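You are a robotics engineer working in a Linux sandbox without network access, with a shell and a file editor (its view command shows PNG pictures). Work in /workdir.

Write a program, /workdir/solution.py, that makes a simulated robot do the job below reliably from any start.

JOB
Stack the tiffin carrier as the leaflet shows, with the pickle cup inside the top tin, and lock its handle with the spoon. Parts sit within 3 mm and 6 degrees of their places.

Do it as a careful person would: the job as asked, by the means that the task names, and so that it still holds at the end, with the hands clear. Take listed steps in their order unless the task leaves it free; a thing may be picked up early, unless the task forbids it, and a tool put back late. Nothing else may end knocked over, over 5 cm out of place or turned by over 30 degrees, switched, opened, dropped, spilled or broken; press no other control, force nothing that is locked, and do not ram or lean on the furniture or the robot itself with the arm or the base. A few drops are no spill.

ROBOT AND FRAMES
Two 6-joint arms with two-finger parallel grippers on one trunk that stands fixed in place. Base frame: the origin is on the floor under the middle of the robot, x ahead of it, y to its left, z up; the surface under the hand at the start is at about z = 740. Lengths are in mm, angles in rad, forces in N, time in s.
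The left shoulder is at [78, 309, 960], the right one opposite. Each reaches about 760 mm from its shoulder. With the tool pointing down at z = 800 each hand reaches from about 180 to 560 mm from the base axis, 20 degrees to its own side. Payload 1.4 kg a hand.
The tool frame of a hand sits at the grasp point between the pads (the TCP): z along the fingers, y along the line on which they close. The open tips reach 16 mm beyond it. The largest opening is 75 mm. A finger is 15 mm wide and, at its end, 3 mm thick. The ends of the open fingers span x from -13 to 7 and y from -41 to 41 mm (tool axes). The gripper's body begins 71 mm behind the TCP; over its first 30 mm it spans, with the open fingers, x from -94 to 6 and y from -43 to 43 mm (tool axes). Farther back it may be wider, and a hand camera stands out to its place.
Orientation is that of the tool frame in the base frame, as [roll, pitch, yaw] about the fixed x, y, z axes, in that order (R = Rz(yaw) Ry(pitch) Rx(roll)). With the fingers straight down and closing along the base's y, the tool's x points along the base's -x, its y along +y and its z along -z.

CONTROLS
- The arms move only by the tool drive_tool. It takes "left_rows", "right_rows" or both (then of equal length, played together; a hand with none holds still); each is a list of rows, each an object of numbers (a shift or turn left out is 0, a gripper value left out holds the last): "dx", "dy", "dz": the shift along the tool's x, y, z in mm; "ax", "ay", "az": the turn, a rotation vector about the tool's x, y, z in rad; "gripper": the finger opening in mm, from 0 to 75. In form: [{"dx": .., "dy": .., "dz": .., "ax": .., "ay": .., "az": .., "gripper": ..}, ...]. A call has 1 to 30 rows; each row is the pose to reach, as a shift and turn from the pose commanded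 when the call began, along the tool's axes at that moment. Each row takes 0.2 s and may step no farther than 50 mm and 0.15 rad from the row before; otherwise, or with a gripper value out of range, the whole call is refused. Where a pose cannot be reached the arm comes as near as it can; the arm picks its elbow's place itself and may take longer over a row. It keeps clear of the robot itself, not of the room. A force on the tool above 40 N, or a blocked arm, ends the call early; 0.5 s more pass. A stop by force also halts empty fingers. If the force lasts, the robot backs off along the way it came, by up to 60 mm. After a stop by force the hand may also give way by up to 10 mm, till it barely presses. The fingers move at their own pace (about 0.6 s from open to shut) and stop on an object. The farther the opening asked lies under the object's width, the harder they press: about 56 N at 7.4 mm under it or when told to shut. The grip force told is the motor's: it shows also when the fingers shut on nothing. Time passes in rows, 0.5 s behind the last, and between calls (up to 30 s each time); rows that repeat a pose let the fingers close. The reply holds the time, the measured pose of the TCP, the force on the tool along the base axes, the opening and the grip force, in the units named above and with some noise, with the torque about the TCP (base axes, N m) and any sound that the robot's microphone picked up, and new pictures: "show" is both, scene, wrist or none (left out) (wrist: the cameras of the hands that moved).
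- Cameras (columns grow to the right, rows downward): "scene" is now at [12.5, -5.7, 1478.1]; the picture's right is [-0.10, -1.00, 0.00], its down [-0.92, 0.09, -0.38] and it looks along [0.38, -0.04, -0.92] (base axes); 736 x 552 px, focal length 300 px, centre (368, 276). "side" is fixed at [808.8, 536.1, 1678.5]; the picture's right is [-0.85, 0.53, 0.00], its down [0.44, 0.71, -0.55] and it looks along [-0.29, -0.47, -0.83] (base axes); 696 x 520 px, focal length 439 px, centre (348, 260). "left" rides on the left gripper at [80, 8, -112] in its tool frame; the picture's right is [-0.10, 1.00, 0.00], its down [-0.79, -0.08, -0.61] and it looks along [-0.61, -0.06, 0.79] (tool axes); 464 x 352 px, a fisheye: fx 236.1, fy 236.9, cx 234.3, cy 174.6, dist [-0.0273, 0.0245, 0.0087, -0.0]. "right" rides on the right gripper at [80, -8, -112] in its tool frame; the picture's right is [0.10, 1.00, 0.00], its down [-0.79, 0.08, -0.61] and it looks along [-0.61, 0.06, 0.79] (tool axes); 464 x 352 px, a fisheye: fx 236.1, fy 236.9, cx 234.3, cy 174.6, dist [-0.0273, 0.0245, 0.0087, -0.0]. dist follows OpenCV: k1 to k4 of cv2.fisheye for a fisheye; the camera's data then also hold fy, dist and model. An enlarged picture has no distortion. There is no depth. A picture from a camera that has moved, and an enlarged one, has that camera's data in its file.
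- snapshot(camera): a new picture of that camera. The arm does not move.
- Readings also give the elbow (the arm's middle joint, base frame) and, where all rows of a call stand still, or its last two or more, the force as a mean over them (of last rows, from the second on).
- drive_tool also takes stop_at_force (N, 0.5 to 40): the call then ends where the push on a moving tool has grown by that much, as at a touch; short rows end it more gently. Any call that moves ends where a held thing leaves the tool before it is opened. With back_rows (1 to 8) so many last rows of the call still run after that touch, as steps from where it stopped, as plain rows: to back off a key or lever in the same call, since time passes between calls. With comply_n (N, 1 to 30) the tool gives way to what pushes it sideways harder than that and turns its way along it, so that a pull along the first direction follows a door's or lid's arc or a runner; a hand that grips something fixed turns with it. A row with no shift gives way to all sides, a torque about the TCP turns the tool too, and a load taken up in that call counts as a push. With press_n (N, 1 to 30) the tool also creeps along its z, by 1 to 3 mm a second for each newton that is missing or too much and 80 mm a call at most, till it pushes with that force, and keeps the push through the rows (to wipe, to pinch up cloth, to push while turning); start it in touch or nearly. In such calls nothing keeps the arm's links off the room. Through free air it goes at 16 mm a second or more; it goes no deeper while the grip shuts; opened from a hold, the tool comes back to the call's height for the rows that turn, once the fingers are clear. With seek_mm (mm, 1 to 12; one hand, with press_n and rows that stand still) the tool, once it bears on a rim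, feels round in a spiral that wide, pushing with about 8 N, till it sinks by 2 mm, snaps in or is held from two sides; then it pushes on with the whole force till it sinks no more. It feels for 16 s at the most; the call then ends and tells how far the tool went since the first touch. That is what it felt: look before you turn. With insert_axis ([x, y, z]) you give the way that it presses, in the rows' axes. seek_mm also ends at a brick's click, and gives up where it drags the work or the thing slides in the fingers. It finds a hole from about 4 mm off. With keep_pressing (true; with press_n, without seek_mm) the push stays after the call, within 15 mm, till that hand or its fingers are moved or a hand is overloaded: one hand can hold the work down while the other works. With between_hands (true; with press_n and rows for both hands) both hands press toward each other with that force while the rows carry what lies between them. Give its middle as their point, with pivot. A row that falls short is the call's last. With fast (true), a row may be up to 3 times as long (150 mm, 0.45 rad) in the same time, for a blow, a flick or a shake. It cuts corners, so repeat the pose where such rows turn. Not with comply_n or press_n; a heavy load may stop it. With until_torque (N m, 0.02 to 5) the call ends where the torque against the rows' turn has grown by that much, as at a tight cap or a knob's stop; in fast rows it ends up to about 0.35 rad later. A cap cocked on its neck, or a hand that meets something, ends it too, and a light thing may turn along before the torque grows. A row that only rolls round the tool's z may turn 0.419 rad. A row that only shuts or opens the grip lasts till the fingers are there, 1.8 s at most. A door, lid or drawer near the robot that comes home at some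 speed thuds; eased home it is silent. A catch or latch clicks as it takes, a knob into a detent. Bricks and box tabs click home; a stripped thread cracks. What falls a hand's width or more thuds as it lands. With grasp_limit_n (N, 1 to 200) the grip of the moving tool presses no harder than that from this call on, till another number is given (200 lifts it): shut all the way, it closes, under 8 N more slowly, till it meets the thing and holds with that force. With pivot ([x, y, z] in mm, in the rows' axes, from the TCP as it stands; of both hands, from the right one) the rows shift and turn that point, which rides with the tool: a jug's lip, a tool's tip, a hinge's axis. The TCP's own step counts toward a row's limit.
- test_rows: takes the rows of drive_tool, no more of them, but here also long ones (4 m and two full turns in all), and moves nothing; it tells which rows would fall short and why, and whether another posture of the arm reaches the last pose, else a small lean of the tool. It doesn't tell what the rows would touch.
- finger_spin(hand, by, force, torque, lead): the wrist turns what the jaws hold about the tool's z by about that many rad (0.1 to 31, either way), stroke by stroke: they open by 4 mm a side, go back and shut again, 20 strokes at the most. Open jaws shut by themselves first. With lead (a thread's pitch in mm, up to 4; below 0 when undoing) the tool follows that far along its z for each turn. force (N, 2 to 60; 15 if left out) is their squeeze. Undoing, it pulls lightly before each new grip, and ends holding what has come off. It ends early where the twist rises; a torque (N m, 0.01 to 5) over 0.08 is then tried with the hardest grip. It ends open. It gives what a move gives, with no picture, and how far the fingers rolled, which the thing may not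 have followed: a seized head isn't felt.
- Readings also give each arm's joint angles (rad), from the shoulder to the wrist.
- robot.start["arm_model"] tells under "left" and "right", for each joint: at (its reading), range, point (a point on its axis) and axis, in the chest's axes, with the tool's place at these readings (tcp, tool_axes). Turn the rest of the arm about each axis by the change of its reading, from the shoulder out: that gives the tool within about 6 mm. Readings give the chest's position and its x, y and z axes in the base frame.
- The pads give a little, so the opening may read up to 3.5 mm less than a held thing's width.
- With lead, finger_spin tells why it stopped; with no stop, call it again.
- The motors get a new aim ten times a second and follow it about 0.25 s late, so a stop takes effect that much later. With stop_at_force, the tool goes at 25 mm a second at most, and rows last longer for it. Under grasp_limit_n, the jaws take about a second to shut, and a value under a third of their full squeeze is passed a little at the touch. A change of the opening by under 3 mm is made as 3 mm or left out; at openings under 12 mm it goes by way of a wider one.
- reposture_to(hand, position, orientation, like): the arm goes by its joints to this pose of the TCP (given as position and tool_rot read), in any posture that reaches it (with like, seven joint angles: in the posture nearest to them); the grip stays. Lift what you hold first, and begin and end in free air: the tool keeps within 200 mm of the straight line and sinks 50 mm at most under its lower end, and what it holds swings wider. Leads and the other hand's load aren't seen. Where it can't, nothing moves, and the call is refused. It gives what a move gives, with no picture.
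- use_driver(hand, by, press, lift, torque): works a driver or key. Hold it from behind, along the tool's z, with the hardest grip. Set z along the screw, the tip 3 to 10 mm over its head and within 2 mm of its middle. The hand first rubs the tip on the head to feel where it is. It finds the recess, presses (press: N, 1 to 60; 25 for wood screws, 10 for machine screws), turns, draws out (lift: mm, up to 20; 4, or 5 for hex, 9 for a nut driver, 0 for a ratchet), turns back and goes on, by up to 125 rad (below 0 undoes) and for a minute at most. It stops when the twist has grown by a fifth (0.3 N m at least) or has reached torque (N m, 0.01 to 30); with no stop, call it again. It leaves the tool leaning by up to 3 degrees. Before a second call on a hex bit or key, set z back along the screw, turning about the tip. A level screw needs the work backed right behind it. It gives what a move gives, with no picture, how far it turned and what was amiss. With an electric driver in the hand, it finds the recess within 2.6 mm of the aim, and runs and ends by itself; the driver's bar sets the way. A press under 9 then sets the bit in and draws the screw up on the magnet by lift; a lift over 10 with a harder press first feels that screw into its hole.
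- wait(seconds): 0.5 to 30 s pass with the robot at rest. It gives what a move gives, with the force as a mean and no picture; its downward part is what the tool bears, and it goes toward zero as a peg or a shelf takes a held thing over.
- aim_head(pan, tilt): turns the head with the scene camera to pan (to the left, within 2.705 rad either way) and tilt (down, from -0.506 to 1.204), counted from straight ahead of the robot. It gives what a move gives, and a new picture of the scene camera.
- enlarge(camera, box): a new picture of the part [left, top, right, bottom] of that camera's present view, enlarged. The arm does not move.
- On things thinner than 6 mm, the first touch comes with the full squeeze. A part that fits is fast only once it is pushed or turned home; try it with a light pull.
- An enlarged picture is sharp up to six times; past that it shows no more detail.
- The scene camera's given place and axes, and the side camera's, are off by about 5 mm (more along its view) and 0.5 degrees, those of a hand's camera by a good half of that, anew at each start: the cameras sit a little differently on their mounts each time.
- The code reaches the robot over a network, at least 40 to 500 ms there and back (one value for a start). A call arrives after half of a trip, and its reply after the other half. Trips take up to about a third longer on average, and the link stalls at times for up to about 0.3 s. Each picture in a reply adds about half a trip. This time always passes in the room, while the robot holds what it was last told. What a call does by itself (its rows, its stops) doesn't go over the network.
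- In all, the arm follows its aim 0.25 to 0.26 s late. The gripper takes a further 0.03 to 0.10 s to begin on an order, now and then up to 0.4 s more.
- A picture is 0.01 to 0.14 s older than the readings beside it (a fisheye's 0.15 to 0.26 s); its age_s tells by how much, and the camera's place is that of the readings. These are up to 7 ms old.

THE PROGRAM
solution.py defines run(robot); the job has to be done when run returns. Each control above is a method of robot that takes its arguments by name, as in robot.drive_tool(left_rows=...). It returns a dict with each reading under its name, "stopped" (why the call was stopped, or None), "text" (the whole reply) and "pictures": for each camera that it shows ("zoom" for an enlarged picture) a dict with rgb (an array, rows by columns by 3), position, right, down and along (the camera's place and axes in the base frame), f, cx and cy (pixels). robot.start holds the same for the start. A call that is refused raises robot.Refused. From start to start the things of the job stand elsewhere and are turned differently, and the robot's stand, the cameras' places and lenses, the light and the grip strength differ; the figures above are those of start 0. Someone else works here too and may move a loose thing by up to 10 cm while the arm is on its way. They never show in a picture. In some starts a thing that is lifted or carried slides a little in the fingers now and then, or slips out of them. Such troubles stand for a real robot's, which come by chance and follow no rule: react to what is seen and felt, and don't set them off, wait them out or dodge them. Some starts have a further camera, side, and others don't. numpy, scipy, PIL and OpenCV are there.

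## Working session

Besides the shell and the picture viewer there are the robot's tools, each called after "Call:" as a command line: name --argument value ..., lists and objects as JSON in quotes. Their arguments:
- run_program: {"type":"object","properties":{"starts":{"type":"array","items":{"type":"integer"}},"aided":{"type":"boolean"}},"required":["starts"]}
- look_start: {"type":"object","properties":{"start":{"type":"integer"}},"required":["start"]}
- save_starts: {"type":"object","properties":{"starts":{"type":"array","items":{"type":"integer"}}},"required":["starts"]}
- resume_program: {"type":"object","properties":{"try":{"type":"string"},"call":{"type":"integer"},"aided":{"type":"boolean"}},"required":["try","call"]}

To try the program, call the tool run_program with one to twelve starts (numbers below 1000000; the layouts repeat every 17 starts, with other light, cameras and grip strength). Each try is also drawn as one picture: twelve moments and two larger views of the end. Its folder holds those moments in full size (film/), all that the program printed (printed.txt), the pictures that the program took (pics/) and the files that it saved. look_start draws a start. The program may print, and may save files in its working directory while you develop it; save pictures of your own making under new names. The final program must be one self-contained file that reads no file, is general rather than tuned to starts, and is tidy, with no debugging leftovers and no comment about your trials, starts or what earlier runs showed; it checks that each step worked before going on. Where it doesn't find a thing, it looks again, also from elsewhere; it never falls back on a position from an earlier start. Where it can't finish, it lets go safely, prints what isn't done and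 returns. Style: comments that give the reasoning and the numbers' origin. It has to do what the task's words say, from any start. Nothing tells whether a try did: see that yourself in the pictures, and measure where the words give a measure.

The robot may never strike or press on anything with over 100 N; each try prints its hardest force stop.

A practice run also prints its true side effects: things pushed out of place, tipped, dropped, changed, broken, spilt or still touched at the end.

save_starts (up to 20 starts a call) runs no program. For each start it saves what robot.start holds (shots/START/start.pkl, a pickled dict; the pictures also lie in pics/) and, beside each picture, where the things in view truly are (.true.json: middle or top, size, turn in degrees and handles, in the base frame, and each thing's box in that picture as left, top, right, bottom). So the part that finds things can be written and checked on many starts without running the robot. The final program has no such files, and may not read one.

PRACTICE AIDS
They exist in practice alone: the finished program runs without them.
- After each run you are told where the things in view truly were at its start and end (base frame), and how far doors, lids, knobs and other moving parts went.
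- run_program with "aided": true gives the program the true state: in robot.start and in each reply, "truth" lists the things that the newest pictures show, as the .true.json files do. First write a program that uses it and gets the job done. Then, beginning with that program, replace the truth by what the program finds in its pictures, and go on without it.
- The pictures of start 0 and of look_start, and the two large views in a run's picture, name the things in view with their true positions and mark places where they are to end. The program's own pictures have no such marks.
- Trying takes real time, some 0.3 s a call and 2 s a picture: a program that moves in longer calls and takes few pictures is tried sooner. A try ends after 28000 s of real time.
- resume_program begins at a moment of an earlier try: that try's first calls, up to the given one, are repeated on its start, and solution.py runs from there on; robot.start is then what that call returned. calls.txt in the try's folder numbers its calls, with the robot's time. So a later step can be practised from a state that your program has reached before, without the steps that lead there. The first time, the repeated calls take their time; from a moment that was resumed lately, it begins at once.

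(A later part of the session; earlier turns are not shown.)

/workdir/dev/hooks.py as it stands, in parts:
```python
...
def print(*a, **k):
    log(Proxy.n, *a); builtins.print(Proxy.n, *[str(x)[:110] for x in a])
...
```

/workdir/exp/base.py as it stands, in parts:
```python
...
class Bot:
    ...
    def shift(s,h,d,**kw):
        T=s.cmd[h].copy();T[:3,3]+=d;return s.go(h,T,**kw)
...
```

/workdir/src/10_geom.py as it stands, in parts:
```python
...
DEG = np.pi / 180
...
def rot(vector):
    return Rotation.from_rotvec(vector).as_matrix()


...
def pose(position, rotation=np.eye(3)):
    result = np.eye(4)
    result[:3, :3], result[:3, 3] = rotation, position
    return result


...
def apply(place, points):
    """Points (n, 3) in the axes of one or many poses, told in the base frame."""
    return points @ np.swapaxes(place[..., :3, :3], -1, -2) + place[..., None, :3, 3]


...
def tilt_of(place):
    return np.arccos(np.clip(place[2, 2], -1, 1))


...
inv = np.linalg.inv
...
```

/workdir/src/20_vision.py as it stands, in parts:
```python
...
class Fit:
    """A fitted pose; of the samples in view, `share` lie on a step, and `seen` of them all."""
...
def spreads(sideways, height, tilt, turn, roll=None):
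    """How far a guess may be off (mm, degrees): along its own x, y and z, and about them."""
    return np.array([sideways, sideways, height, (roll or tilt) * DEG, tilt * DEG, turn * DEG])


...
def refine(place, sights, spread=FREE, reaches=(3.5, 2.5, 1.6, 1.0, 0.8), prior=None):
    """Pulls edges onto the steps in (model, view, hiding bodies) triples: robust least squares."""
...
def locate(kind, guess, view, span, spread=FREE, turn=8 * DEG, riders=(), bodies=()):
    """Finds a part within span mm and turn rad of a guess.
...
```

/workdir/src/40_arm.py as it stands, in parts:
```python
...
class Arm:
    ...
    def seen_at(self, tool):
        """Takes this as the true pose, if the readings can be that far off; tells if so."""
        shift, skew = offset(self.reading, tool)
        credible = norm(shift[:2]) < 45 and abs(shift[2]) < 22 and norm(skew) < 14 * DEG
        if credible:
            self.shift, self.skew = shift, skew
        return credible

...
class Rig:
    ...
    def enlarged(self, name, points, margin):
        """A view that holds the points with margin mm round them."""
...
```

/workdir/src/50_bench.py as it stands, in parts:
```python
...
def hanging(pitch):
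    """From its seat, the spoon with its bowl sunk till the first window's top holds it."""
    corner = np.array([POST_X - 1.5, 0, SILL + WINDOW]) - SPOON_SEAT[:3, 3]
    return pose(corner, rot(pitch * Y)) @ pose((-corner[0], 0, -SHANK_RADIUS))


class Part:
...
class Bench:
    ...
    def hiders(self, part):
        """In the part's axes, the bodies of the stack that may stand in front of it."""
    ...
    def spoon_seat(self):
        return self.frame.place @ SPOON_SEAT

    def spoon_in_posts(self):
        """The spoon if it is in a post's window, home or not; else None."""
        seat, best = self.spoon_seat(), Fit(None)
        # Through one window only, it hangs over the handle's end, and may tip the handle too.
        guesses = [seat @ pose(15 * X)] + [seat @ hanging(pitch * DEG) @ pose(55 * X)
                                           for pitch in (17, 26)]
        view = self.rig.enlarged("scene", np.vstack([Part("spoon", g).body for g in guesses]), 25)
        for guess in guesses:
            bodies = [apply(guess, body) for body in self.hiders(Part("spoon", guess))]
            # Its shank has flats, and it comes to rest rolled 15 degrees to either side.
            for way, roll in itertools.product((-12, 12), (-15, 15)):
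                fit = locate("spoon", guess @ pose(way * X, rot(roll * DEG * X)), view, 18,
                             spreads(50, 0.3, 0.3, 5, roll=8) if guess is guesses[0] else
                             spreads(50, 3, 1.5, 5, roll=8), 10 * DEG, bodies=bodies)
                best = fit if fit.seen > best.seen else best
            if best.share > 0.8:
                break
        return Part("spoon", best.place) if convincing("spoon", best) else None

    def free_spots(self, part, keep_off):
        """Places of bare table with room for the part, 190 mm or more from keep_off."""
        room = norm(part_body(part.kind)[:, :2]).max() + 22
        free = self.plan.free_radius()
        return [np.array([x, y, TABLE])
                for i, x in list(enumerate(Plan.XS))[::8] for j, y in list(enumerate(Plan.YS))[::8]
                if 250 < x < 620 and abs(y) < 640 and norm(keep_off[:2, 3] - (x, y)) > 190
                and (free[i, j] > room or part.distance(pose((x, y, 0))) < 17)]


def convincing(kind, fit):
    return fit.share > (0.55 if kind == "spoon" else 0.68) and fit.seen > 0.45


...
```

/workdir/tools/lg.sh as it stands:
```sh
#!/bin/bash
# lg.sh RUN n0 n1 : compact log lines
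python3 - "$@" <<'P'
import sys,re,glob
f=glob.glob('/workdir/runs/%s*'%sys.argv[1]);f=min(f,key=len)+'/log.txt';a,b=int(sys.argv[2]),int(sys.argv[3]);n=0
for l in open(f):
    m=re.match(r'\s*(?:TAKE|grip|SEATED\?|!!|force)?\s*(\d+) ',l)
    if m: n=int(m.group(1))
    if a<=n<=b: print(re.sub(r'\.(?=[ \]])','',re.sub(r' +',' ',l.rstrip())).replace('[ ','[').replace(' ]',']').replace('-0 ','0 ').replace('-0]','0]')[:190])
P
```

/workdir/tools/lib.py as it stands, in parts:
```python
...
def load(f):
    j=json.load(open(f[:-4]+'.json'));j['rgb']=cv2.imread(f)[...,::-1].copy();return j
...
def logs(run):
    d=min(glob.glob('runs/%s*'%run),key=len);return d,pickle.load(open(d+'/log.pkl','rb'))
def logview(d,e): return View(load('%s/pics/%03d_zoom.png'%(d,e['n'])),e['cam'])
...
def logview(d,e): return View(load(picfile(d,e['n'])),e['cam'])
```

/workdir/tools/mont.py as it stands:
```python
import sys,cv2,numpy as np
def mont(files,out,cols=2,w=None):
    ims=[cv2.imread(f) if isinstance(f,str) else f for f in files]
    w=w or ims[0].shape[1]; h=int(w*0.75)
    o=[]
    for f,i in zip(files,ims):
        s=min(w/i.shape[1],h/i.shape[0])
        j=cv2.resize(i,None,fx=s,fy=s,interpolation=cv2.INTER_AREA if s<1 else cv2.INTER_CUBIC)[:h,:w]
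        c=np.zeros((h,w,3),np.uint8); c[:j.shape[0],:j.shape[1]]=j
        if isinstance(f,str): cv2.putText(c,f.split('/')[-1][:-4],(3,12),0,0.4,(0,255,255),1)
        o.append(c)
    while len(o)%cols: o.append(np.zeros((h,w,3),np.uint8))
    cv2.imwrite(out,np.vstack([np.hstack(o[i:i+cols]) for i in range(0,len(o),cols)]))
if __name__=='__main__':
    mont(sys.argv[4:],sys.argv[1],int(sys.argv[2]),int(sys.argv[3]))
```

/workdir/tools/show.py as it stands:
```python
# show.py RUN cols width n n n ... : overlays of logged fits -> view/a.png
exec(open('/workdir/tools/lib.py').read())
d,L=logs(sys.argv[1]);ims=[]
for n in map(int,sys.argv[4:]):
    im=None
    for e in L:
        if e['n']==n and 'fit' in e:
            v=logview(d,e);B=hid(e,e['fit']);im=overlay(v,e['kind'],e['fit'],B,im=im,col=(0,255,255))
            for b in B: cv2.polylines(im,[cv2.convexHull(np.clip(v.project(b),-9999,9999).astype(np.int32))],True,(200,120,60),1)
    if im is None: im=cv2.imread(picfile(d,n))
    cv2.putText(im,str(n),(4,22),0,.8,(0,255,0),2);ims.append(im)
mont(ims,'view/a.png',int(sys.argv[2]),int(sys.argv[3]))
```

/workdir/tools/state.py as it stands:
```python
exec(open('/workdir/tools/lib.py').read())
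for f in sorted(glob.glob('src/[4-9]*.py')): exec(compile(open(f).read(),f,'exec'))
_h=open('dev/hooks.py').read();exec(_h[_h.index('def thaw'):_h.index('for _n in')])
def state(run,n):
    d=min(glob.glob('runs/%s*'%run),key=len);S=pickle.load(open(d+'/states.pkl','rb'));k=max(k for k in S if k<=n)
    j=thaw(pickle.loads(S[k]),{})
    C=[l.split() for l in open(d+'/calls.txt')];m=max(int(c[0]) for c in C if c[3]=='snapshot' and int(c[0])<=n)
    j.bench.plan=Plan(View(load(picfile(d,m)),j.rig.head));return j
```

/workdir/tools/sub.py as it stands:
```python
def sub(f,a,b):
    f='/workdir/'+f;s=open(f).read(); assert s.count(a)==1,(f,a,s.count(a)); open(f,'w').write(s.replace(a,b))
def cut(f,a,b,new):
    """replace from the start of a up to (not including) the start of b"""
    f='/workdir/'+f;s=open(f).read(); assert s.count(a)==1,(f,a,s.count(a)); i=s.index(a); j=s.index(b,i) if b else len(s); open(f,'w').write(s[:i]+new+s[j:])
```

```bash
cd /workdir; for s in 1 3 5 7 11 14 16; do echo == $s; grep -E "sight_part handle" runs/036_start$s/log.txt | grep -E " (8[89]|9[01]).\.[0-9 ]\]" | sed -E 's/ +/ /g; s/\[ /[/g' | cut -c1-130 | head -4; done; python3 tools/show.py 036_start1 3 520 493 495 497
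```

```text
== 1
 445 sight_part handle 0.70/0.70 [381.2 -14.9 902.2] t5.3 y-95 d[11.8 -15.8 14. ] r[-1.4 -5.2 -3.7] F[0 0 -1] T 374 -3 888 y88 t0
 495 sight_part handle 0.64/0.64 [380.7 -13.8 902.2] t5.2 y-96 d[11.4 -14.7 14. ] r[-1.4 -5. -4. ] F[-2 2 -2] T 374 -2 888 y88 t0
 502 sight_part handle 0.66/0.66 [380.7 -13.7 902. ] t5.1 y-96 d[11.4 -14.6 13.7] r[-1.3 -4.9 -4.2] F[-2 2 -2] T 374 -2 888 y88 t0
 509 sight_part handle 0.67/0.67 [381.1 -13.4 902.1] t5.4 y-96 d[11.8 -14.3 13.8] r[-1.3 -5.2 -3.9] F[0 1 -1] T 374 -2 888 y88 t0
== 3
 484 sight_part handle 0.67/0.67 [354.6 22.8 904.9] t3.5 y-90 d[3. -9.7 16.5] r[-2.5 -2.5 -1.7] F[0 0 0] T 355 36 888 y92 t0
 523 sight_part handle 0.72/0.72 [354.2 21.2 908.4] t2.6 y-89 d[2.7 -11.2 19.9] r[1.5 -2.2 -1. ] F[-2 0 -1] T 355 34 893 y92 t5
 528 sight_part handle 0.71/0.71 [354.1 21.1 908.9] t2.6 y-89 d[2.6 -11.3 20.3] r[1.5 -2.2 -1.1] F[4 0 2] T 355 34 893 y92 t5
 533 sight_part handle 0.74/0.74 [353.8 21.2 908.6] t2.5 y-89 d[2.4 -11.2 20. ] r[1.5 -2.1 -1.2] F[0 0 0] T 355 34 893 y92 t5
== 5
 479 sight_part handle 0.68/0.68 [392.2 -5.7 882.9] t2.8 y-93 d[-0.3 -3.9 -5.6] r[0.4 2.7 -1.2] F[0 1 0] T 398 -8 889 y88 t0
 544 sight_part handle 0.71/0.71 [392. -5.5 883.2] t2.9 y-93 d[-0.3 -3.7 -5.3] r[0.4 2.8 -1.1] F[-2 2 -1] T 398 -8 889 y88 t0
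== 7
 482 sight_part handle 0.66/0.36 [400.6 -1.3 894.6] t10.9 y-93 d[-3.5 -1.6 6.3] r[10.2 3.7 0.4] F[-3 -4 -2] T 401 -2 899 y88 t11
 489 sight_part handle 0.44/0.07 [393.1 23.7 894.9] t1.5 y-100 d[-11.1 23.5 6.7] r[1.5 -0. -7.3] F[-3 1 -3] T 401 -2 899 y88 t11
 496 sight_part handle 0.66/0.66 [399.5 2.5 893.6] t10.7 y-93 d[-4.6 2.2 5.3] r[10.6 1. 0.1] F[-1 -1 -1] T 401 -2 899 y88 t11
 503 sight_part handle 0.81/0.11 [420.8 -22.1 887.5] t10.6 y-91 d[16.7 -22.3 -0.8] r[9.9 3.7 1.8] F[-2 -1 -2] T 401 -2 899 y88 t11
== 11
 469 sight_part handle 0.72/0.72 [352.8 -6.8 886.5] t0.4 y-97 d[-1.7 -3.2 -2. ] r[0.3 0.3 -2.9] F[0 0 0] T 355 -7 888 y-94 t0
 503 sight_part handle 0.66/0.66 [353. -5.4 886.4] t0.5 y-97 d[-1.5 -1.8 -2.3] r[0.3 0.3 -2.9] F[-2 1 -3] T 355 -6 888 y-94 t0
== 14
 438 sight_part handle 0.67/0.67 [410. 0.7 886.5] t1.0 y-94 d[5.9 0.8 -1.9] r[0.6 0.9 -1.2] F[-2 1 -2] T 411 0 888 y-93 t0
 483 sight_part handle 0.63/0.63 [410.2 1.2 886. ] t1.2 y-94 d[6.2 1.3 -2.4] r[0.7 1. -1.3] F[-3 1 -2] T 411 0 888 y-93 t0
 523 sight_part handle 0.60/0.60 [410.2 1.1 886.4] t1.1 y-94 d[6.2 1.1 -2.2] r[0.6 0.9 -1.3] F[-1 0 0] T 411 1 888 y-93 t0
 544 sight_part handle 0.61/0.61 [410.2 1.6 886.1] t1.1 y-94 d[6.3 1.6 -2.5] r[0.6 0.9 -1.2] F[-3 1 -2] T 411 1 888 y-93 t0
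== 16
```

View /workdir/view/a.png

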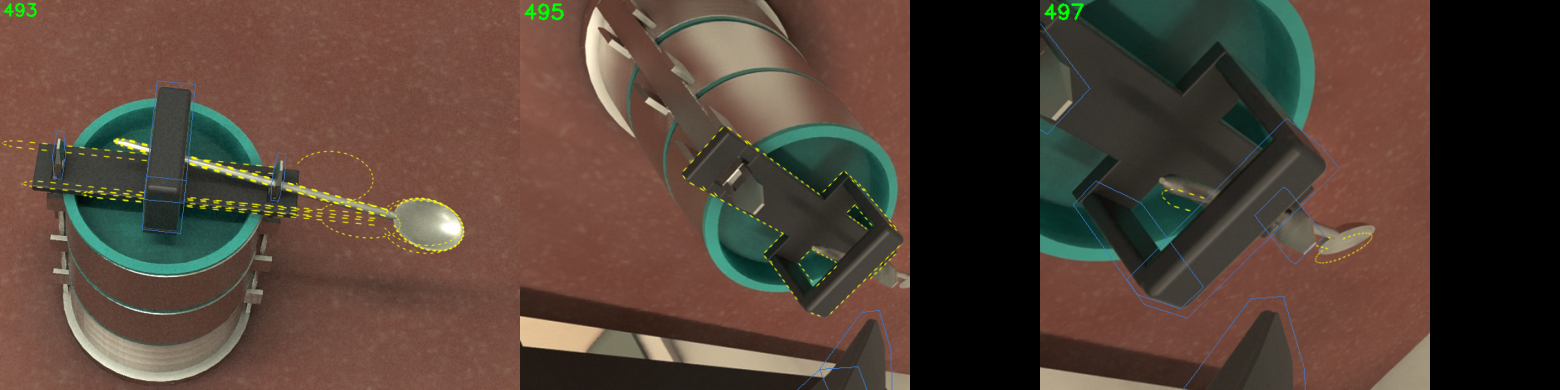

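```bash
cd /workdir; tools/lg.sh 036_start16 490 640 | grep -v "examine\|spoon_in_posts spoon 0.[0-6]\|watch frame\|watch spoon\|stereo" | cut -c1-135 | head -75
```

```text
 490 spoon_in_posts spoon 0.89/0.81 [378.3 -69.8 899.8] t21.3 y-93 d[-2 -7.7 1.1] r[-1.9 -27.9 -9] F[0 0 0] T 391 -71 895 y-92 t22
 490 spoon_in_posts spoon 0.89/0.81 [377.9 -69.8 900.3] t22.0 y-93 d[-2.3 -7.7 1.6] r[-0.6 -0.1 -0.6] F[0 0 0] T 391 -71 895 y-92 t22
 490 spoon_in_posts spoon 0.87/0.78 [381.2 -70.2 895.1] t20.3 y-93 d[1.7 14.9 3.5] r[-3.2 -27.7 -9.5] F[0 0 0] T 391 -71 895 y-92 t22
 490 spoon_in_posts spoon 0.87/0.79 [380.9 -70.2 895.5] t21.2 y-93 d[1.4 14.9 3.9] r[-1.7 0 -1.4] F[0 0 0] T 391 -71 895 y-92 t22
 492 sight_part handle 0.66/0.66 [388.8 5.5 876.9] t4.4 y-91 d[6.3 5.5 -11.6] r[2.2 3.8 1.2] F[-1 1 -2] T 393 -1 889 y-92 t0
 tip [-45.3 0.9 27.4] bowl [126.4 -0.9 -23.1] rot [15.8 16.2 -2.9] shown 32
TAKE 494 t=810 spoon right [379.9 -70.8 897] -> [381.6 -20.1 897.9] lean 10 cost 0.1 0
 grip 495 42 -> 41.5 shift [0 0 0] skew [0 0 0] sag [-0.1 -1.4 0.7 0.3 1 -0.6] F [0.8 -0.9 0.4]
 497 sight_part spoon 0.92/0.67 [389.4 -71 898.4] t21.5 y-92 d[9.5 -0.2 1.3] r[0.2 1.7 1.2] F[1 0 1] T 391 -71 895 y-92 t22
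 500 sight_part spoon 0.96/0.63 [379.9 -70.1 895.8] t22.6 y-93 d[0 0.7 -1.2] r[0.1 0 -0.2] F[-2 0 0] T 391 -71 895 y-92 t22
 502 sight_part spoon 0.94/0.57 [379.4 -69.8 896.6] t22.5 y-93 d[-0.5 1 -0.4] r[0.1 0 0] F[1 0 2] T 391 -71 895 y-92 t22
 grip 503 0 -> 27.0 shift [-11.9 -0.8 0.2] skew [-0.5 -1.7 -1] sag [-0.5 0.6 -1.3 -1.6 1.3 -0.1] F [-1.4 -0.8 -0.3]
 504 sight_load spoon 0.69/0.45 [379.8 -71.8 896.9] t22.5 y-93 d[0 -1.1 0.2] r[0 -0.3 0] F[-1 -1 0] T 391 -71 895 y-92 t22
 in hand off [-1 -0.2 -1.7] [0.3 -0.1 -0.1]
 tip [-46.2 0.9 28.2] bowl [125 -0.4 -24.2] rot [15.9 16.8 -2.8] shown 29
 tip [-53 -0.8 2.2] bowl [125.9 -0.2 -1.1] rot [0.2 1.1 0.2] shown 80
 tip [-72.5 -1.4 2.8] bowl [106.5 -1 -0.7] rot [-0.2 1.1 0.1] shown 75
 tip [-70.6 0.2 1.9] bowl [108.4 0.6 -0.5] rot [0 0.8 0.1] shown 75
 tip [-84.3 0.8 1.2] bowl [94.7 -0.1 -0.5] rot [-0.1 0.6 -0.3] shown 60
 tip [-99.6 0.1 -0.5] bowl [79.4 0.1 0.1] rot [0.1 -0.2 0] shown 75
 grip 527 42 -> 42.0 shift [-11 1.7 -3.4] skew [2.1 -1.8 -0.5] sag [-1.5 -2.2 -0.9 -2.2 2.1 4.1] F [-1.7 0.1 -0.8]
 532 spoon_in_posts spoon 0.86/0.76 [382 -22 897.9] t14.3 y-91 d[0.5 1.2 0] r[0 -0.9 0.7] F[1 0 1] T 392 -23 896 y-92 t15
 532 spoon_in_posts spoon 0.86/0.76 [382 -22 897.9] t14.3 y-91 d[1.3 25.2 0] r[0 -0.9 0.7] F[1 0 1] T 392 -23 896 y-92 t15
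 534 sight_part handle 0.62/0.62 [388.4 6.8 876.4] t4.2 y-90 d[6 6.8 -12.1] r[2 3.7 2] F[-2 1 0] T 393 0 888 y-92 t0
 tip [-98.4 0.5 -1.6] bowl [80.5 0.6 1.3] rot [-14.3 -0.9 -0.1] shown 75
TAKE 536 t=877 spoon right [382.1 -21.7 898] -> [381.6 -20.1 897.9] lean 20 cost 1.2 -10
 538 sight_part spoon 0.99/0.68 [391.2 -21.1 900.7] t15.1 y-91 d[9.2 0.6 2.8] r[1.3 0.6 1] F[-1 -1 0] T 392 -23 896 y-92 t15
 540 sight_part spoon 1.00/0.66 [382.4 -20.9 897.2] t14.4 y-92 d[0.4 0.8 -0.7] r[0 0 -0.2] F[0 0 2] T 392 -23 896 y-92 t15
 542 sight_part spoon 1.00/0.61 [381.6 -21.1 898] t14.5 y-92 d[-0.5 0.6 0.1] r[0 0 0] F[0 0 2] T 392 -23 896 y-92 t15
 grip 543 0 -> 26.4 shift [-11.1 -0.3 0.1] skew [-1.4 -0.6 -0.8] sag [-0.4 -0.5 -0.2 -0.6 0.5 1] F [-1 -0.1 0.2]
 544 sight_load spoon 0.78/0.65 [382.1 -24 898.1] t14.2 y-91 d[-0.6 -2.3 0.4] r[-1.1 -0.3 0.7] F[-1 0 0] T 392 -22 897 y-91 t15
 in hand off [0.9 0.6 -2.1] [0.1 1.1 -0.7]
 tip [-100.3 -0.2 -1.7] bowl [78.6 0.7 1.1] rot [-13.7 -0.9 0.2] shown 75
 tip [-99.6 -0.3 1.4] bowl [79.4 1.5 -0.6] rot [-0.3 0.6 0.6] shown 75
 grip 550 42 -> 42.3 shift [-11 2.8 -3.2] skew [-0.2 -0.7 -1] sag [-0.4 -0.5 -0.2 -0.6 0.5 1] F [2.6 0.6 1]
 555 spoon_in_posts spoon 0.85/0.77 [382.4 -22.1 898] t14.1 y-90 d[1 1 0] r[0.6 -1.1 1.7] F[0 0 -2] T 393 -23 896 y-91 t15
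 555 spoon_in_posts spoon 0.85/0.77 [382.5 -21.9 898] t14.3 y-90 d[1.8 25.2 0] r[0 -0.9 1.3] F[0 0 -2] T 393 -23 896 y-91 t15
 557 sight_part handle 0.63/0.63 [388.7 6.7 876.6] t4.2 y-90 d[6.3 6.6 -12] r[2 3.7 2] F[0 0 1] T 393 0 888 y-92 t0
 tip [-98.7 0 -1.9] bowl [80.3 1.6 1.9] rot [-14.3 -1.3 0.4] shown 75
TAKE 559 t=917 spoon right [382.4 -21.4 898.2] -> [381.5 -20.1 898] lean 30 cost 1.3 -10
 561 sight_part spoon 0.98/0.64 [391.2 -20.7 900.4] t15.0 y-90 d[8.8 0.8 2.2] r[1.7 0.5 1.3] F[-3 -2 -2] T 393 -23 896 y-91 t15
 564 sight_part spoon 0.96/0.59 [383.7 -21.5 898.5] t14.4 y-92 d[1.3 0 0.3] r[0 -0.1 -0.5] F[-1 -1 -1] T 393 -23 896 y-91 t15
 566 sight_part spoon 0.97/0.48 [382.4 -20.6 897.9] t14.6 y-91 d[0 0.8 -0.3] r[0.1 0.1 0] F[1 0 1] T 393 -23 896 y-91 t15
 grip 567 0 -> 26.4 shift [-12.4 0.5 0.9] skew [-1.7 -0.5 -0.9] sag [-0.6 -1.4 1.2 -2.6 1.1 0.3] F [-0.9 0.1 0.6]
 568 sight_load spoon 0.73/0.60 [382.2 -22.8 898.3] t14.4 y-92 d[0.4 -1.3 0.1] r[-0.3 -0.1 -0.2] F[-1 0 1] T 392 -22 896 y-92 t15
 in hand off [-0.4 -0.5 -1.5] [0.3 0.3 0.2]
 tip [-99.7 0.9 -1.6] bowl [79.3 1.1 0.3] rot [-14.1 -0.6 0] shown 75
 tip [-98.2 0.4 1.3] bowl [80.8 -0.1 -0.4] rot [-0.4 0.6 -0.2] shown 75
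 tip [-101.8 0.7 0.3] bowl [77.2 -1.3 0.4] rot [-0.2 0 -0.6] shown 75
 tip [-98.5 0 1] bowl [80.5 -1 -0.5] rot [-0.4 0.5 -0.3] shown 75
 tip [-99.7 0.4 1.2] bowl [79.3 -1.5 -0.4] rot [-0.2 0.5 -0.6] shown 75
 grip 589 42 -> 42.3 shift [-11.7 1.6 -1.6] skew [-0.5 -0.6 -1.7] sag [-3.1 -1.1 -0.2 -0.1 3.6 1] F [0.1 0.2 -0.6]
 594 spoon_in_posts spoon 0.86/0.78 [381.3 -21.8 898.1] t14.2 y-92 d[-0.1 1.3 0] r[0 -0.9 0.3] F[1 0 -1] T 391 -22 896 y-92 t15
 594 spoon_in_posts spoon 0.86/0.78 [381.3 -21.8 898.1] t14.2 y-92 d[0.7 25.3 0] r[0 -0.9 0.3] F[1 0 -1] T 391 -22 896 y-92 t15
 596 sight_part handle 0.63/0.63 [388.3 6.8 876.8] t4.3 y-90 d[5.9 6.8 -11.9] r[2 3.9 1.9] F[0 1 0] T 393 0 888 y-92 t0
 tip [-98.6 0.6 -1.5] bowl [80.4 -0.6 1.4] rot [-14.2 -0.9 -0.5] shown 75
TAKE 598 t=982 spoon right [381.4 -21.5 898.2] -> [381.5 -20.1 898.1] lean 20 cost 1.2 -10
 600 sight_part spoon 0.99/0.67 [390.5 -21.2 900.7] t15.0 y-91 d[9.2 0.3 2.5] r[1.3 0.6 1] F[-3 -2 -2] T 391 -22 896 y-92 t15
 602 sight_part spoon 0.98/0.66 [381.8 -20.8 897.8] t14.3 y-92 d[0.5 0.7 -0.4] r[0 0 -0.1] F[2 1 1] T 391 -22 896 y-92 t15
 606 sight_part spoon 0.98/0.60 [381.1 -20.9 897.9] t14.4 y-92 d[-0.3 0.6 -0.3] r[0 0 -0.2] F[-1 -1 -1] T 391 -22 896 y-92 t15
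 grip 607 0 -> 26.4 shift [-11.4 0 0.3] skew [-1.3 -0.6 -0.8] sag [-1.8 -1.6 -0.3 -1.4 1.7 2.6] F [-0.8 -0.4 -0.3]
 608 sight_load spoon 0.80/0.67 [381.7 -23.4 898.3] t14.1 y-92 d[-0.1 -1.9 0.2] r[-0.8 -0.3 0.3] F[-1 0 0] T 391 -22 896 y-92 t15
 in hand off [1.2 0 -0.5] [0.2 0.9 -0.3]
 tip [-100.1 0.5 -2.3] bowl [78.9 -0.7 0.9] rot [-13.8 -1 -0.5] shown 70
 tip [-98.7 0 1.2] bowl [80.3 1.1 -0.9] rot [-0.1 0.7 0.3] shown 75
 tip [-101.4 0.8 0.2] bowl [77.6 -0.4 0.3] rot [-0.2 0 -0.4] shown 75
 tip [-100.3 1 0.9] bowl [78.7 0 -0.9] rot [-0.2 0.6 -0.3] shown 75
 grip 622 42 -> 42.3 shift [-11.6 3 -2.7] skew [-0.4 -0.6 -1.4] sag [-2.1 -1.6 0.3 -3.1 4.2 3.1] F [1.1 0.3 -0.3]
 627 spoon_in_posts spoon 0.85/0.76 [382.2 -21.4 898.2] t14.1 y-91 d[0.8 1.7 0] r[0.6 -1.1 1] F[1 -1 0] T 392 -22 896 y-92 t15
 627 spoon_in_posts spoon 0.85/0.76 [382.2 -21.4 898.2] t14.1 y-91 d[1.6 25.7 0] r[0.6 -1.1 1] F[1 -1 0] T 392 -22 896 y-92 t15
```

```bash
cd /workdir; tools/lg.sh 036_start7 455 480 | grep -v "examine\|spoon_in_posts spoon 0.[0-4]\|watch frame\|watch spoon" | cut -c1-135 | head -22;  tools/lg.sh 036_start14 519 540 | grep -v "examine\|spoon_in_posts spoon 0.[0-6]\|watch frame\|watch spoon" | cut -c1-135 | head -22; python3 tools/show.py 036_start16 4 440 494 497 502 504
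```

```text
 456 sight_part handle 0.60/0.60 [393.8 5.9 879.3] t5.2 y-92 d[-10.3 5.7 -9] r[1 5.1 1.2] F[1 0 1] T 402 3 888 y88 t0
 458 stereo spoon 0.78/0.56 [399.9 -70.7 896.3] t21.3 y-91 d[-1.7 0.8 2.9] r[-0.3 0.1 -0.1] F[1 0 1] T 398 -68 895 y-91 t22
 tip [-45.2 -3.2 26.4] bowl [126.7 0.1 -23.2] rot [-14.4 15.9 3.1] shown 35
TAKE 458 t=751 spoon right [399.9 -70.7 896.3] -> [403.1 -20 897.6] lean 20 cost 0.6 -10
 grip 459 42 -> 41.8 shift [0 0 0] skew [0 0 0] sag [-0.3 -1.8 0.3 -1.6 -0.4 -0.1] F [0.5 -0.3 -1.4]
 461 sight_part spoon 0.97/0.62 [397.5 -68.6 896.5] t22.8 y-92 d[-2.3 2.2 0.2] r[0.5 1.8 0] F[-4 -1 -1] T 398 -68 895 y-91 t22
 463 sight_part spoon 0.93/0.65 [399.7 -70.9 895.1] t20.5 y-91 d[-0.2 -0.1 -1.1] r[-1.1 0.1 0] F[0 0 2] T 398 -68 895 y-91 t22
 467 sight_part spoon 0.88/0.63 [400.7 -71.3 896.5] t21.7 y-91 d[0.9 -0.5 0.3] r[0.6 0 -0.2] F[0 0 1] T 398 -68 895 y-91 t22
 grip 468 0 -> 0.0 shift [0.9 -1.5 0.8] skew [0 -1.8 0.2] sag [-0.5 -2.2 1.8 -3.2 0.6 -0.1] F [-0.9 -0.1 0.9]
 grip 469 42 -> 41.4 shift [0.9 -1.5 0.8] skew [0 -1.8 0.2] sag [-0.5 -2.2 1.8 -3.2 0.6 -0.1] F [0.4 -0.3 -1.4]
469 Trying again: the fingers missed the spoon
 grip 480 75 -> 74.5 shift [0 0 0] skew [0 0 0] sag [-0.2 -1.1 0.9 -1.6 0.3 0] F [0.9 -0.2 0.8]
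 521 spoon_in_posts spoon 0.83/0.75 [402.7 -22.4 897.9] t14.4 y-93 d[0.2 1.4 0] r[-0.7 -0.7 -0.1] F[2 -2 1] T 409 -21 896 y-93 t15
 521 spoon_in_posts spoon 0.83/0.75 [402.7 -22.6 897.9] t14.2 y-93 d[1.4 25.2 0] r[0 -1 0.3] F[2 -2 1] T 409 -21 896 y-93 t15
 523 sight_part handle 0.60/0.60 [410.2 1.1 886.4] t1.1 y-94 d[6.2 1.1 -2.2] r[0.6 0.9 -1.3] F[-1 0 0] T 411 1 888 y-93 t0
 525 stereo spoon 0.82/0.62 [402.8 -22.6 897.7] t13.9 y-92 d[0.1 -0.2 -0.2] r[0.9 -0.5 0.6] F[-1 0 0] T 409 -21 896 y-93 t15
 tip [-98.2 -0.6 0.3] bowl [80.7 0.9 -0.6] rot [-13.7 0.2 0.5] shown 75
TAKE 525 t=982 spoon right [402.8 -22.6 897.7] -> [402.7 -20.8 897.9] lean 20 cost 1.3 -10
 527 sight_part spoon 0.98/0.67 [406.8 -18.6 903.8] t15.8 y-93 d[4 4.1 6.1] r[1.5 1.7 0] F[-4 -1 -3] T 409 -21 896 y-93 t15
 529 sight_part spoon 1.00/0.64 [402.9 -22.2 897.4] t13.9 y-93 d[0.1 0.4 -0.3] r[0.3 -0.1 -0.2] F[0 0 1] T 409 -21 896 y-93 t15
 533 sight_part spoon 0.87/0.52 [403.6 -24.6 897.9] t14.0 y-93 d[0.8 -2 0.2] r[-0.1 0.1 -0.2] F[-2 0 -1] T 409 -21 896 y-93 t15
 535 sight_part spoon 0.92/0.54 [403.1 -22.8 897.5] t13.9 y-93 d[0.3 -0.2 -0.2] r[-0.1 -0.1 -0.1] F[-1 -1 -1] T 409 -21 896 y-93 t15
 grip 536 0 -> 6.1 shift [-6.3 -0.6 -3.1] skew [-1.6 -1.6 0.4] sag [-1.5 -0.9 -4.6 2.9 2.1 2.6] F [-1.8 -0.6 -0.5]
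 grip 537 42 -> 42.0 shift [-6.3 -0.6 -3.1] skew [-1.6 -1.6 0.4] sag [-1.5 -0.9 -4.6 2.9 2.1 2.6] F [-2 0.2 0.1]
537 Trying again: the fingers missed the spoon
```

View /workdir/view/a.png

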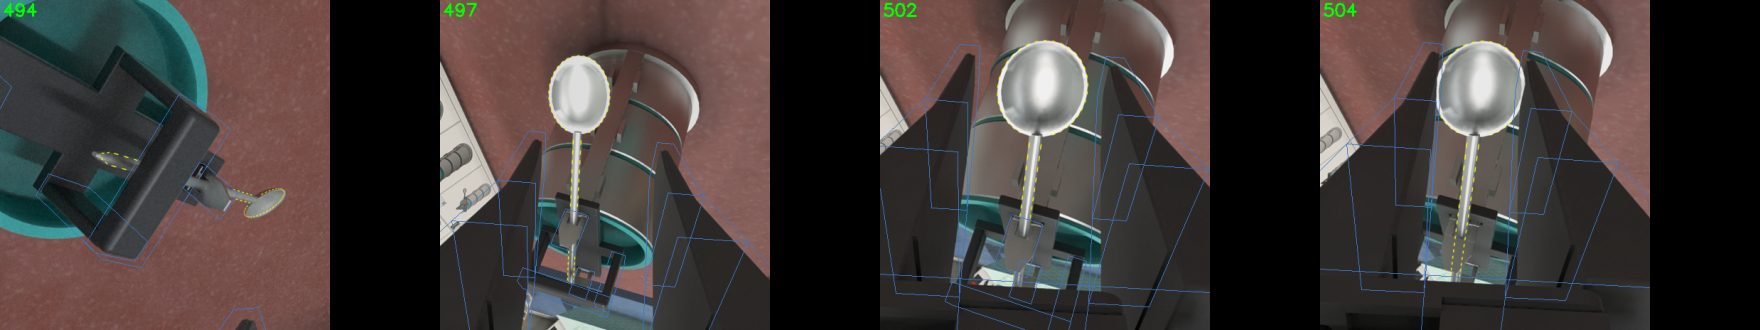

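```bash
cd /workdir
tools/lg.sh 036_start7 470 474 | cut -c1-140 | tail -3; tools/lg.sh 036_start14 538 560 | grep -v "spoon 0.[0-6]" | cut -c1-140 | head; python3 tools/show.py 036_start7 2 440 467 474; cp view/a.png view/b.png; python3 tools/show.py 036_start14 2 440 535 542; python3 tools/mont.py view/c.png 2 880 view/b.png view/a.png
```

```text
 474 spoon_in_posts spoon 0.44/0.39 [399.3 -70.9 897.7] t29.2 y-92 d[-2.2 -9.7 0] r[-0.3 1 0.2] F[2 0 0] T 399 -69 893 y-92 t77
 474 spoon_in_posts spoon 0.39/0.33 [401.8 -82.8 887.2] t34.1 y-92 d[1 -0.1 0] r[0.6 7 3.7] F[2 0 0] T 399 -69 893 y-92 t77
 474 spoon_in_posts spoon 0.39/0.36 [405.3 -71.9 888.6] t27.7 y-94 d[4.5 10.8 1.5] r[-1.9 1.2 -1.1] F[2 0 0] T 399 -69 893 y-92 t77
 541 examine frame 0.84/0.57 [403.2 -0.9 740.5] t0.2 y-93 d[0 0 0.1] r[0 0 0] F[0 0 0] T 410 0 740 y-93 t0
 542 spoon_in_posts spoon 0.77/0.70 [401.4 -22.2 898] t30.2 y-92 d[-1 1.6 0] r[1.1 15 1.2] F[0 0 0] T 407 -21 897 y-93 t30
 542 spoon_in_posts spoon 0.76/0.68 [401.4 -22.1 898] t30.2 y-92 d[0.2 25.7 0] r[0.8 15 0.9] F[0 0 0] T 407 -21 897 y-93 t30
 544 sight_part handle 0.61/0.61 [410.2 1.6 886.1] t1.1 y-94 d[6.3 1.6 -2.5] r[0.6 0.9 -1.2] F[-3 1 -2] T 411 1 888 y-93 t0
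 546 stereo spoon 0.73/0.55 [401.5 -22.2 898.1] t30.4 y-92 d[0.1 0 0.1] r[-0.5 0.2 -0.3] F[-3 1 -2] T 407 -21 897 y-93 t30
 tip [-98.6 -2.3 0.1] bowl [80.4 0 0.1] rot [-30.2 -0.2 0.7] shown 75
546 Trying again: the spoon's bowl isn't in view and in reach
 548 examine frame 0.85/0.57 [403.1 -0.9 740.6] t0.1 y-93 d[0 0 0.1] r[0 0 0] F[1 1 0] T 410 0 740 y-93 t0
 549 spoon_in_posts spoon 0.76/0.69 [401.4 -22.1 898.1] t30.2 y-92 d[-1 1.8 0] r[0.8 15.1 0.8] F[1 1 0] T 407 -21 897 y-93 t30
 549 spoon_in_posts spoon 0.78/0.71 [401.4 -22.1 898.1] t30.3 y-92 d[0.2 25.7 0] r[0.8 15.1 0.8] F[1 1 0] T 407 -21 897 y-93 t30
```

View /workdir/view/c.png

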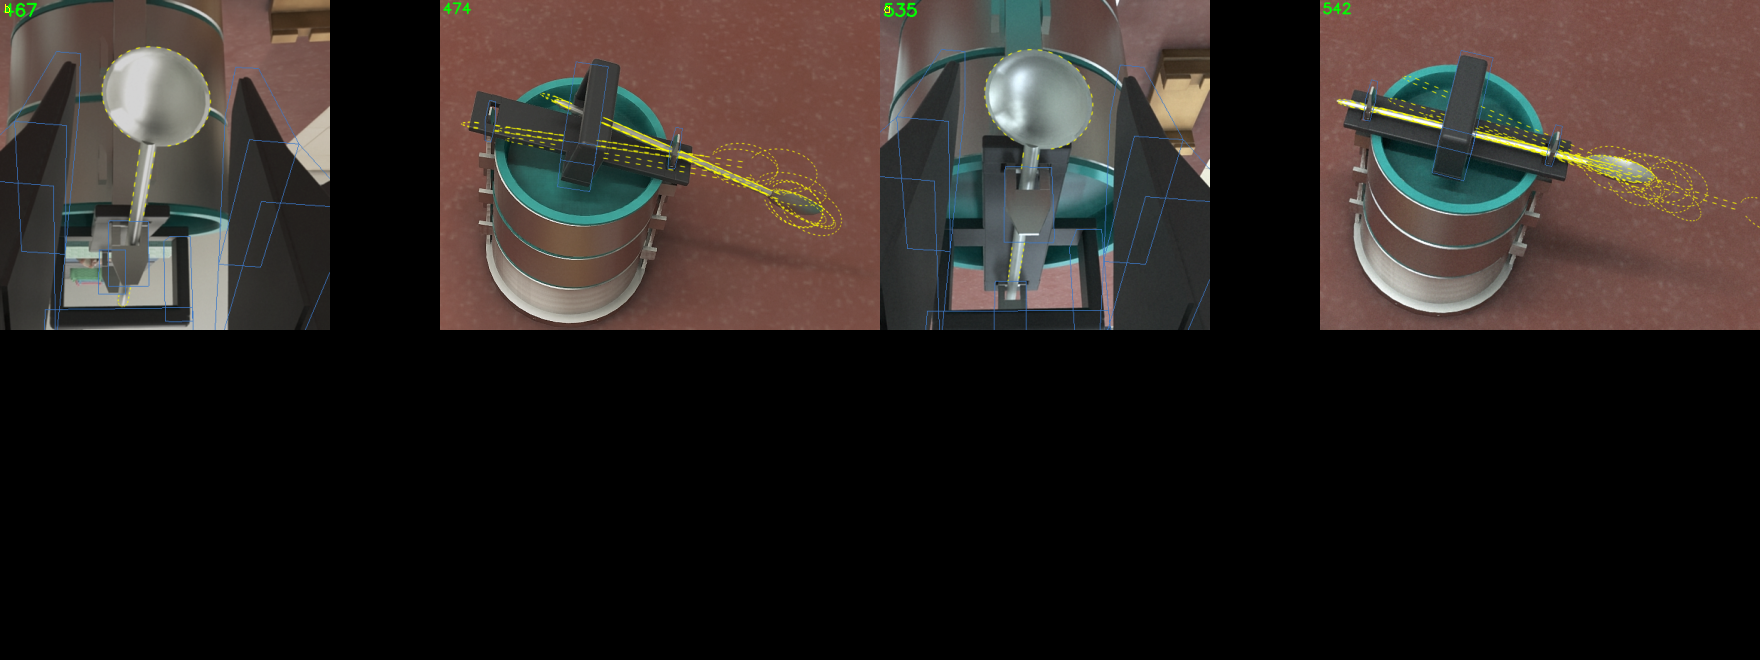

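```bash
cd /workdir; cat tools/resume.py; cat exp/e25.py; python3 -c "
import pickle
for s in (7,1,3,14,8): print(s, list(pickle.load(open('runs/036_start%d/states.pkl'%s,'rb')).keys())[-10:])"; for s in 5 11 14; do echo == $s; grep -E "tip \[|grip .* 42|spoon_in_posts spoon  0.[89]" runs/036_start$s/log.txt | sed -E 's/ +/ /g; s/\[ /[/g' | cut -c1-130 | grep -B1 -A1 "grip .* 42" | sed -n 4,7p; done; sed -n '/^def strain/,/^def route/p' src/30_plan.py | head -70
```

```text
# resume.py RUN CALL [exp.py] : builds solution.py to go on from a saved job state
import sys,glob,pickle,base64,os
d=min(glob.glob('/workdir/runs/%s*'%sys.argv[1]),key=len);S=pickle.load(open(d+'/states.pkl','rb'));n=int(sys.argv[2])
if n not in S: sys.exit('states at %s'%sorted(S))
open('/workdir/exp/res.py','w').write('BLOB, BLOB_N = %r, %d\ndef _run(robot):\n    job = revive(robot, BLOB, BLOB_N)\n    go_on(job)\ndef go_on(job): job.finish()\n'%(base64.b64encode(S[n]),n))
os.system('/workdir/mk.sh exp/res.py '+' '.join(sys.argv[3:]))
def go_on(job):
    b=job.bench;b.loose=[];b.fixtures[0]=ROBOT[0]
    def rec(s): raise RuntimeError('stop')
    Job.recover=rec
    job.finish()
7 [346, 390, 391, 453, 473, 509, 544, 579, 614, 649]
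1 [382, 426, 427, 492, 499, 506, 513, 520, 527, 534]
3 [421, 465, 466, 520, 525, 530, 535, 540, 545, 550]
14 [340, 341, 375, 376, 422, 423, 480, 520, 541, 548]
8 [395, 396, 439, 440, 498, 499, 516, 534, 558, 586]
== 5
--
 tip [-100.1 0.7 2.1] bowl [78.8 0.6 -2.3] rot [0.2 1.4 -0. ] shown 75
 grip 588 42 -> 42.1 shift [-6.9 -4.8 -10.5] skew [2. 5.8 -3.9] sag [0.4 -0.1 -1.4 1.3 2.8 0.7] F [0. 0.6 -0.4]
== 11
--
 tip [-100.6 1.5 0.2] bowl [78.4 0.1 0.2] rot [0.4 -0. -0.4] shown 75
 grip 555 42 -> 41.9 shift [1.4 11.9 -0.5] skew [1.1 -5.6 2.3] sag [-2.6 -3.8 2.9 -3.5 0.8 4.8] F [-1.5 -2.1 -0.5]
 560 spoon_in_posts spoon 0.85/0.74 [353.5 -24.1 898.2] t14.0 y-93 d[1.3 2.1 0. ] r[0.6 -1.2 0.7] F[2 -1 0] T 353 -27 896 y-94 t15
== 14
--
 tip [-99.6 -0.1 0. ] bowl [79.4 -0.4 -0.2] rot [-0.1 0.1 -0.1] shown 75
 grip 516 42 -> 42.0 shift [-5.7 0. -2.2] skew [-1.9 -1.5 -0.5] sag [-1.4 -2.6 -1.1 -0.5 1.4 1.6] F [-2. -1.5 -0.4]
 521 spoon_in_posts spoon 0.83/0.75 [402.7 -22.4 897.9] t14.4 y-93 d[0.2 1.4 0. ] r[-0.7 -0.7 -0.1] F[2 -2 1] T 409 -21 896 y-93 t
def strain(hand, sweeps, balls, solids):
    """Cost of each of many short moves (moves, poses, 4, 4); infinite where one can't be made.

    The tool is up to 6 degrees from where it reads, so joints need room left to correct that.
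    """
    room = joint_room(hand, sweeps).min(axis=1)
    cost = np.full(len(sweeps), np.inf)
    able = room > LEAST_ROOM
    if able.any():
        gap = clearance(hand, sweeps[able].reshape(-1, 4, 4), balls, solids)
        gap = gap.reshape(able.sum(), -1).min(axis=1)
        bend = joints_for(hand, sweeps[able])[..., 2].min(axis=1)
        spare = (UPPER_ARM + FOREARM) * (1 - np.cos(bend / 2))  # reach left, in mm
        cost[able] = np.where((gap > LEAST_GAP) & (spare > 18),
                              3 * np.exp((LEAST_ROOM - room[able]) / 0.09)
                              + 4 * np.exp((LEAST_GAP - np.maximum(gap, 0)) / 6)
                              + 4 * np.exp((18 - spare) / 12), np.inf)
    return cost


def best_by_family(hand, kind, place, solids, entry=None, further_cost=lambda *_: 0):
    """For each family, (cost, grasp) of its best grasp on a part at this place.

    entry lists the shifts from the place through which the held part has to come to it.
    """
    best = {}
    for opening in {grasp.opening for grasp in GRASPS[kind]}:
        grasps = [grasp for grasp in GRASPS[kind] if grasp.opening == opening]
        sweeps = place @ np.array([grasp.tool @ grasp.way_in for grasp in grasps])
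        if entry is not None:
            ends = np.vstack([entry, 0 * Z])
            sweeps = np.stack([shifted(sweeps[:, -1], shift)
                               for shift in [*ends, *(ends[1:] + ends[:-1]) / 2]], axis=1)
        for grasp, cost in zip(grasps, strain(hand, sweeps, gripper_balls(opening), solids)):
            lowest = best.get(grasp.family, (np.inf,))[0]
            if cost < lowest and (cost := cost + further_cost(hand, grasp)) < lowest:
                best[grasp.family] = cost, grasp
    return best


def swung(hand, a, b, count):
    """Poses from a to b that swing round the arm's foot, which keeps them in its reach."""
    ends = []
    for tool in (a, b):
        wrist = apply(tool, WRIST_IN_TOOL[None])[0] - ARM_FOOT[hand]
        swing = np.arctan2(wrist[1], wrist[0])
        angles = Rotation.from_matrix(rot(-Z * swing) @ tool[:3, :3] @ FINGERS_DOWN).as_euler("ZXY")
        ends.append([swing, norm(wrist[:2]), wrist[2], *angles])
    swing, out, up, yaw, roll, pitch = np.linspace(*ends, count).T
    axes = Rotation.from_euler("ZXY", np.c_[yaw + swing, roll, pitch]).as_matrix() @ FINGERS_DOWN
    tools = np.tile(np.eye(4), (count, 1, 1))
    tools[:, :3, :3] = axes
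    tools[:, :3, 3] = (ARM_FOOT[hand] + np.c_[out * np.cos(swing), out * np.sin(swing), up]
                       - axes @ WRIST_IN_TOOL)
    return tools


def effort(tools):
    """Running length of a chain of poses, a radian counting as 300 mm."""
    turns = rotvec(tools[1:, :3, :3] @ np.swapaxes(tools[:-1, :3, :3], 1, 2))
    steps = np.maximum(norm(np.diff(tools[:, :3, 3], axis=0)), 300 * norm(turns))
    return np.r_[0, np.cumsum(steps)]


def paced(chain, stride):
    """Poses along a chain, stride mm apart at most, starting and ending gently."""
    along = effort(chain)
    count = int(np.ceil(along[-1] / stride))
    steps = np.ones(1) if count < 2 else np.r_[0.4, np.ones(count - 1), 0.55, 0.25]
    rows = []
```

```bash
cd /workdir; python3 - <<'E'
exec(open('tools/sub.py').read())
f='src/50_bench.py'
cut(f,"    def spoon_in_posts(self)","    def free_spots",'''    def spoon_in_posts(self):
        """The spoon if it is in a post's window, home or not; else None."""
        seat, best = self.spoon_seat(), Fit(None)
        # Through one window only, it hangs over the handle's end, and may tip the handle too.
        lies = [(seat @ pose(short * X), spreads(50, 0.3, 0.3, 5, roll=8)) for short in (3, 27)]
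        lies += [(seat @ hanging(pitch * DEG) @ pose(short * X), spreads(50, 2, 3, 5, roll=8))
                 for pitch in (17, 26) for short in (45, 68)]
        view = self.rig.enlarged("scene", np.vstack([Part("spoon", g).body for g, _ in lies]), 15)
        # It comes to rest on one of its shank's twelve flats, most often with the bowl upward.
        for roll in np.array([15, 45, 75]) * DEG:
            for (guess, spread), way in itertools.product(lies, (-1, 1)):
                bodies = [apply(guess, body) for body in self.hiders(Part("spoon", guess))]
                guess = guess @ pose(0 * X, rot(way * roll * X))
                fit = locate("spoon", guess, view, 18, spread, 10 * DEG, bodies=bodies)
                guess = guess @ pose((inv(guess) @ fit.place)[0, 3] * X)  # slid through the window
                fit = refine(fit.place, [("spoon", view, bodies)], spread, (1.6, 1.0, 0.8), guess)
                best = fit if fit.seen > best.seen else best
            if best.share > 0.8:
                break
        return Part("spoon", best.place) if convincing("spoon", best) else None

''')
sub('src/40_arm.py',"abs(shift[2]) < 22","abs(shift[2]) < 33")
E
cat > tools/t_posts.py <<'E'
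exec(open('/workdir/tools/state.py').read())
for run in sys.argv[1:]:
    d,L=logs(run);seen=[]
    for e in L:
        if e['who']=='spoon_in_posts' and e['n'] not in [s[0] for s in seen]:
            T=[t for t in e['truth'] or [] if t['name']=='locking spoon']
            key=T and (tuple(np.rint(np.array(T[0]['centre'])/2)),T[0]['tilt'])
            dup=key in [s[1] for s in seen];seen.append((e['n'],key))
            if dup and T: continue
            j=state(run,e['n']);v=logview(d,e);j.rig.enlarged=lambda *a:v
            t=time.time();s=j.bench.spoon_in_posts()
            if s:
                P=inv(j.bench.spoon_seat())@s.place
                print(run,e['n'],P[:3,3],Rotation.from_matrix(P[:3,:3]).as_euler('xyz',degrees=True),'tilt %.0f'%(tilt_of(s.place)/DEG),T and (T[0]['centre'],T[0]['yaw'],T[0]['tilt']),'%.1fs'%(time.time()-t))
            else: print(run,e['n'],None,T and T[0]['centre'],'%.1fs'%(time.time()-t))
E
python3 tools/t_posts.py 036_start1 036_start3 036_start7 036_start14 036_start16 036_start8 034_start0 034_start4 2>&1 | cut -c1-170
```

```text
036_start1 493 [46.9 -1.9  0.6] [13.7 15.7 -1. ] tilt 21 ([371.0, -69.0, 896.0], -92.0, 22) 0.7s
036_start3 521 [54.  -0.8 -3.4] [13.8 20.2 -0.7] tilt 24 ([357.0, -38.0, 892.0], -88.0, 25) 0.8s
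036_start7 454 [51.2 -1.1 -1.9] [-14.1  16.5   1.4] tilt 21 ([398.0, -68.0, 895.0], -91.0, 22) 2.4s
036_start7 474 [50.5  0.7 -2.8] [101.1  25.9   0.5] tilt 100 ([399.0, -69.0, 893.0], -92.0, 77) 2.4s
036_start14 481 [48.4 -1.5 -0.2] [15.4 15.8 -0.7] tilt 22 ([405.0, -68.0, 895.0], -93.0, 22) 0.8s
036_start14 521 [1.7 0.1 0. ] [-14.   -0.    0.3] tilt 14 ([409.0, -21.0, 896.0], -93.0, 15) 0.8s
036_start14 542 [ 1.3 -1.1  0. ] [-30.    0.1   0.9] tilt 30 ([407.0, -21.0, 897.0], -93.0, 30) 2.4s
036_start16 490 [49.9 -0.4 -0.3] [14.  15.7 -1.1] tilt 21 ([391.0, -71.0, 895.0], -92.0, 22) 0.6s
036_start16 532 [1.8 0.5 0. ] [-14.1  -0.    0.7] tilt 14 ([392.0, -23.0, 896.0], -92.0, 15) 0.7s
036_start16 594 [ 1.7 -0.1  0. ] [-14.1  -0.    0.3] tilt 14 ([391.0, -22.0, 896.0], -92.0, 15) 0.7s
036_start8 517 None [181.0, 210.0, 761.0] 2.4s
034_start0 884 [59.7 -1.2 -7. ] [-13.1  25.7   2.2] tilt 29 ([426.0, -78.0, 888.0], -90.0, 29) 2.3s
034_start4 558 [57.4 -3.  -4. ] [-13.7  26.1   1.7] tilt 29 ([381.0, -87.0, 888.0], -88.0, 30) 2.3s
```

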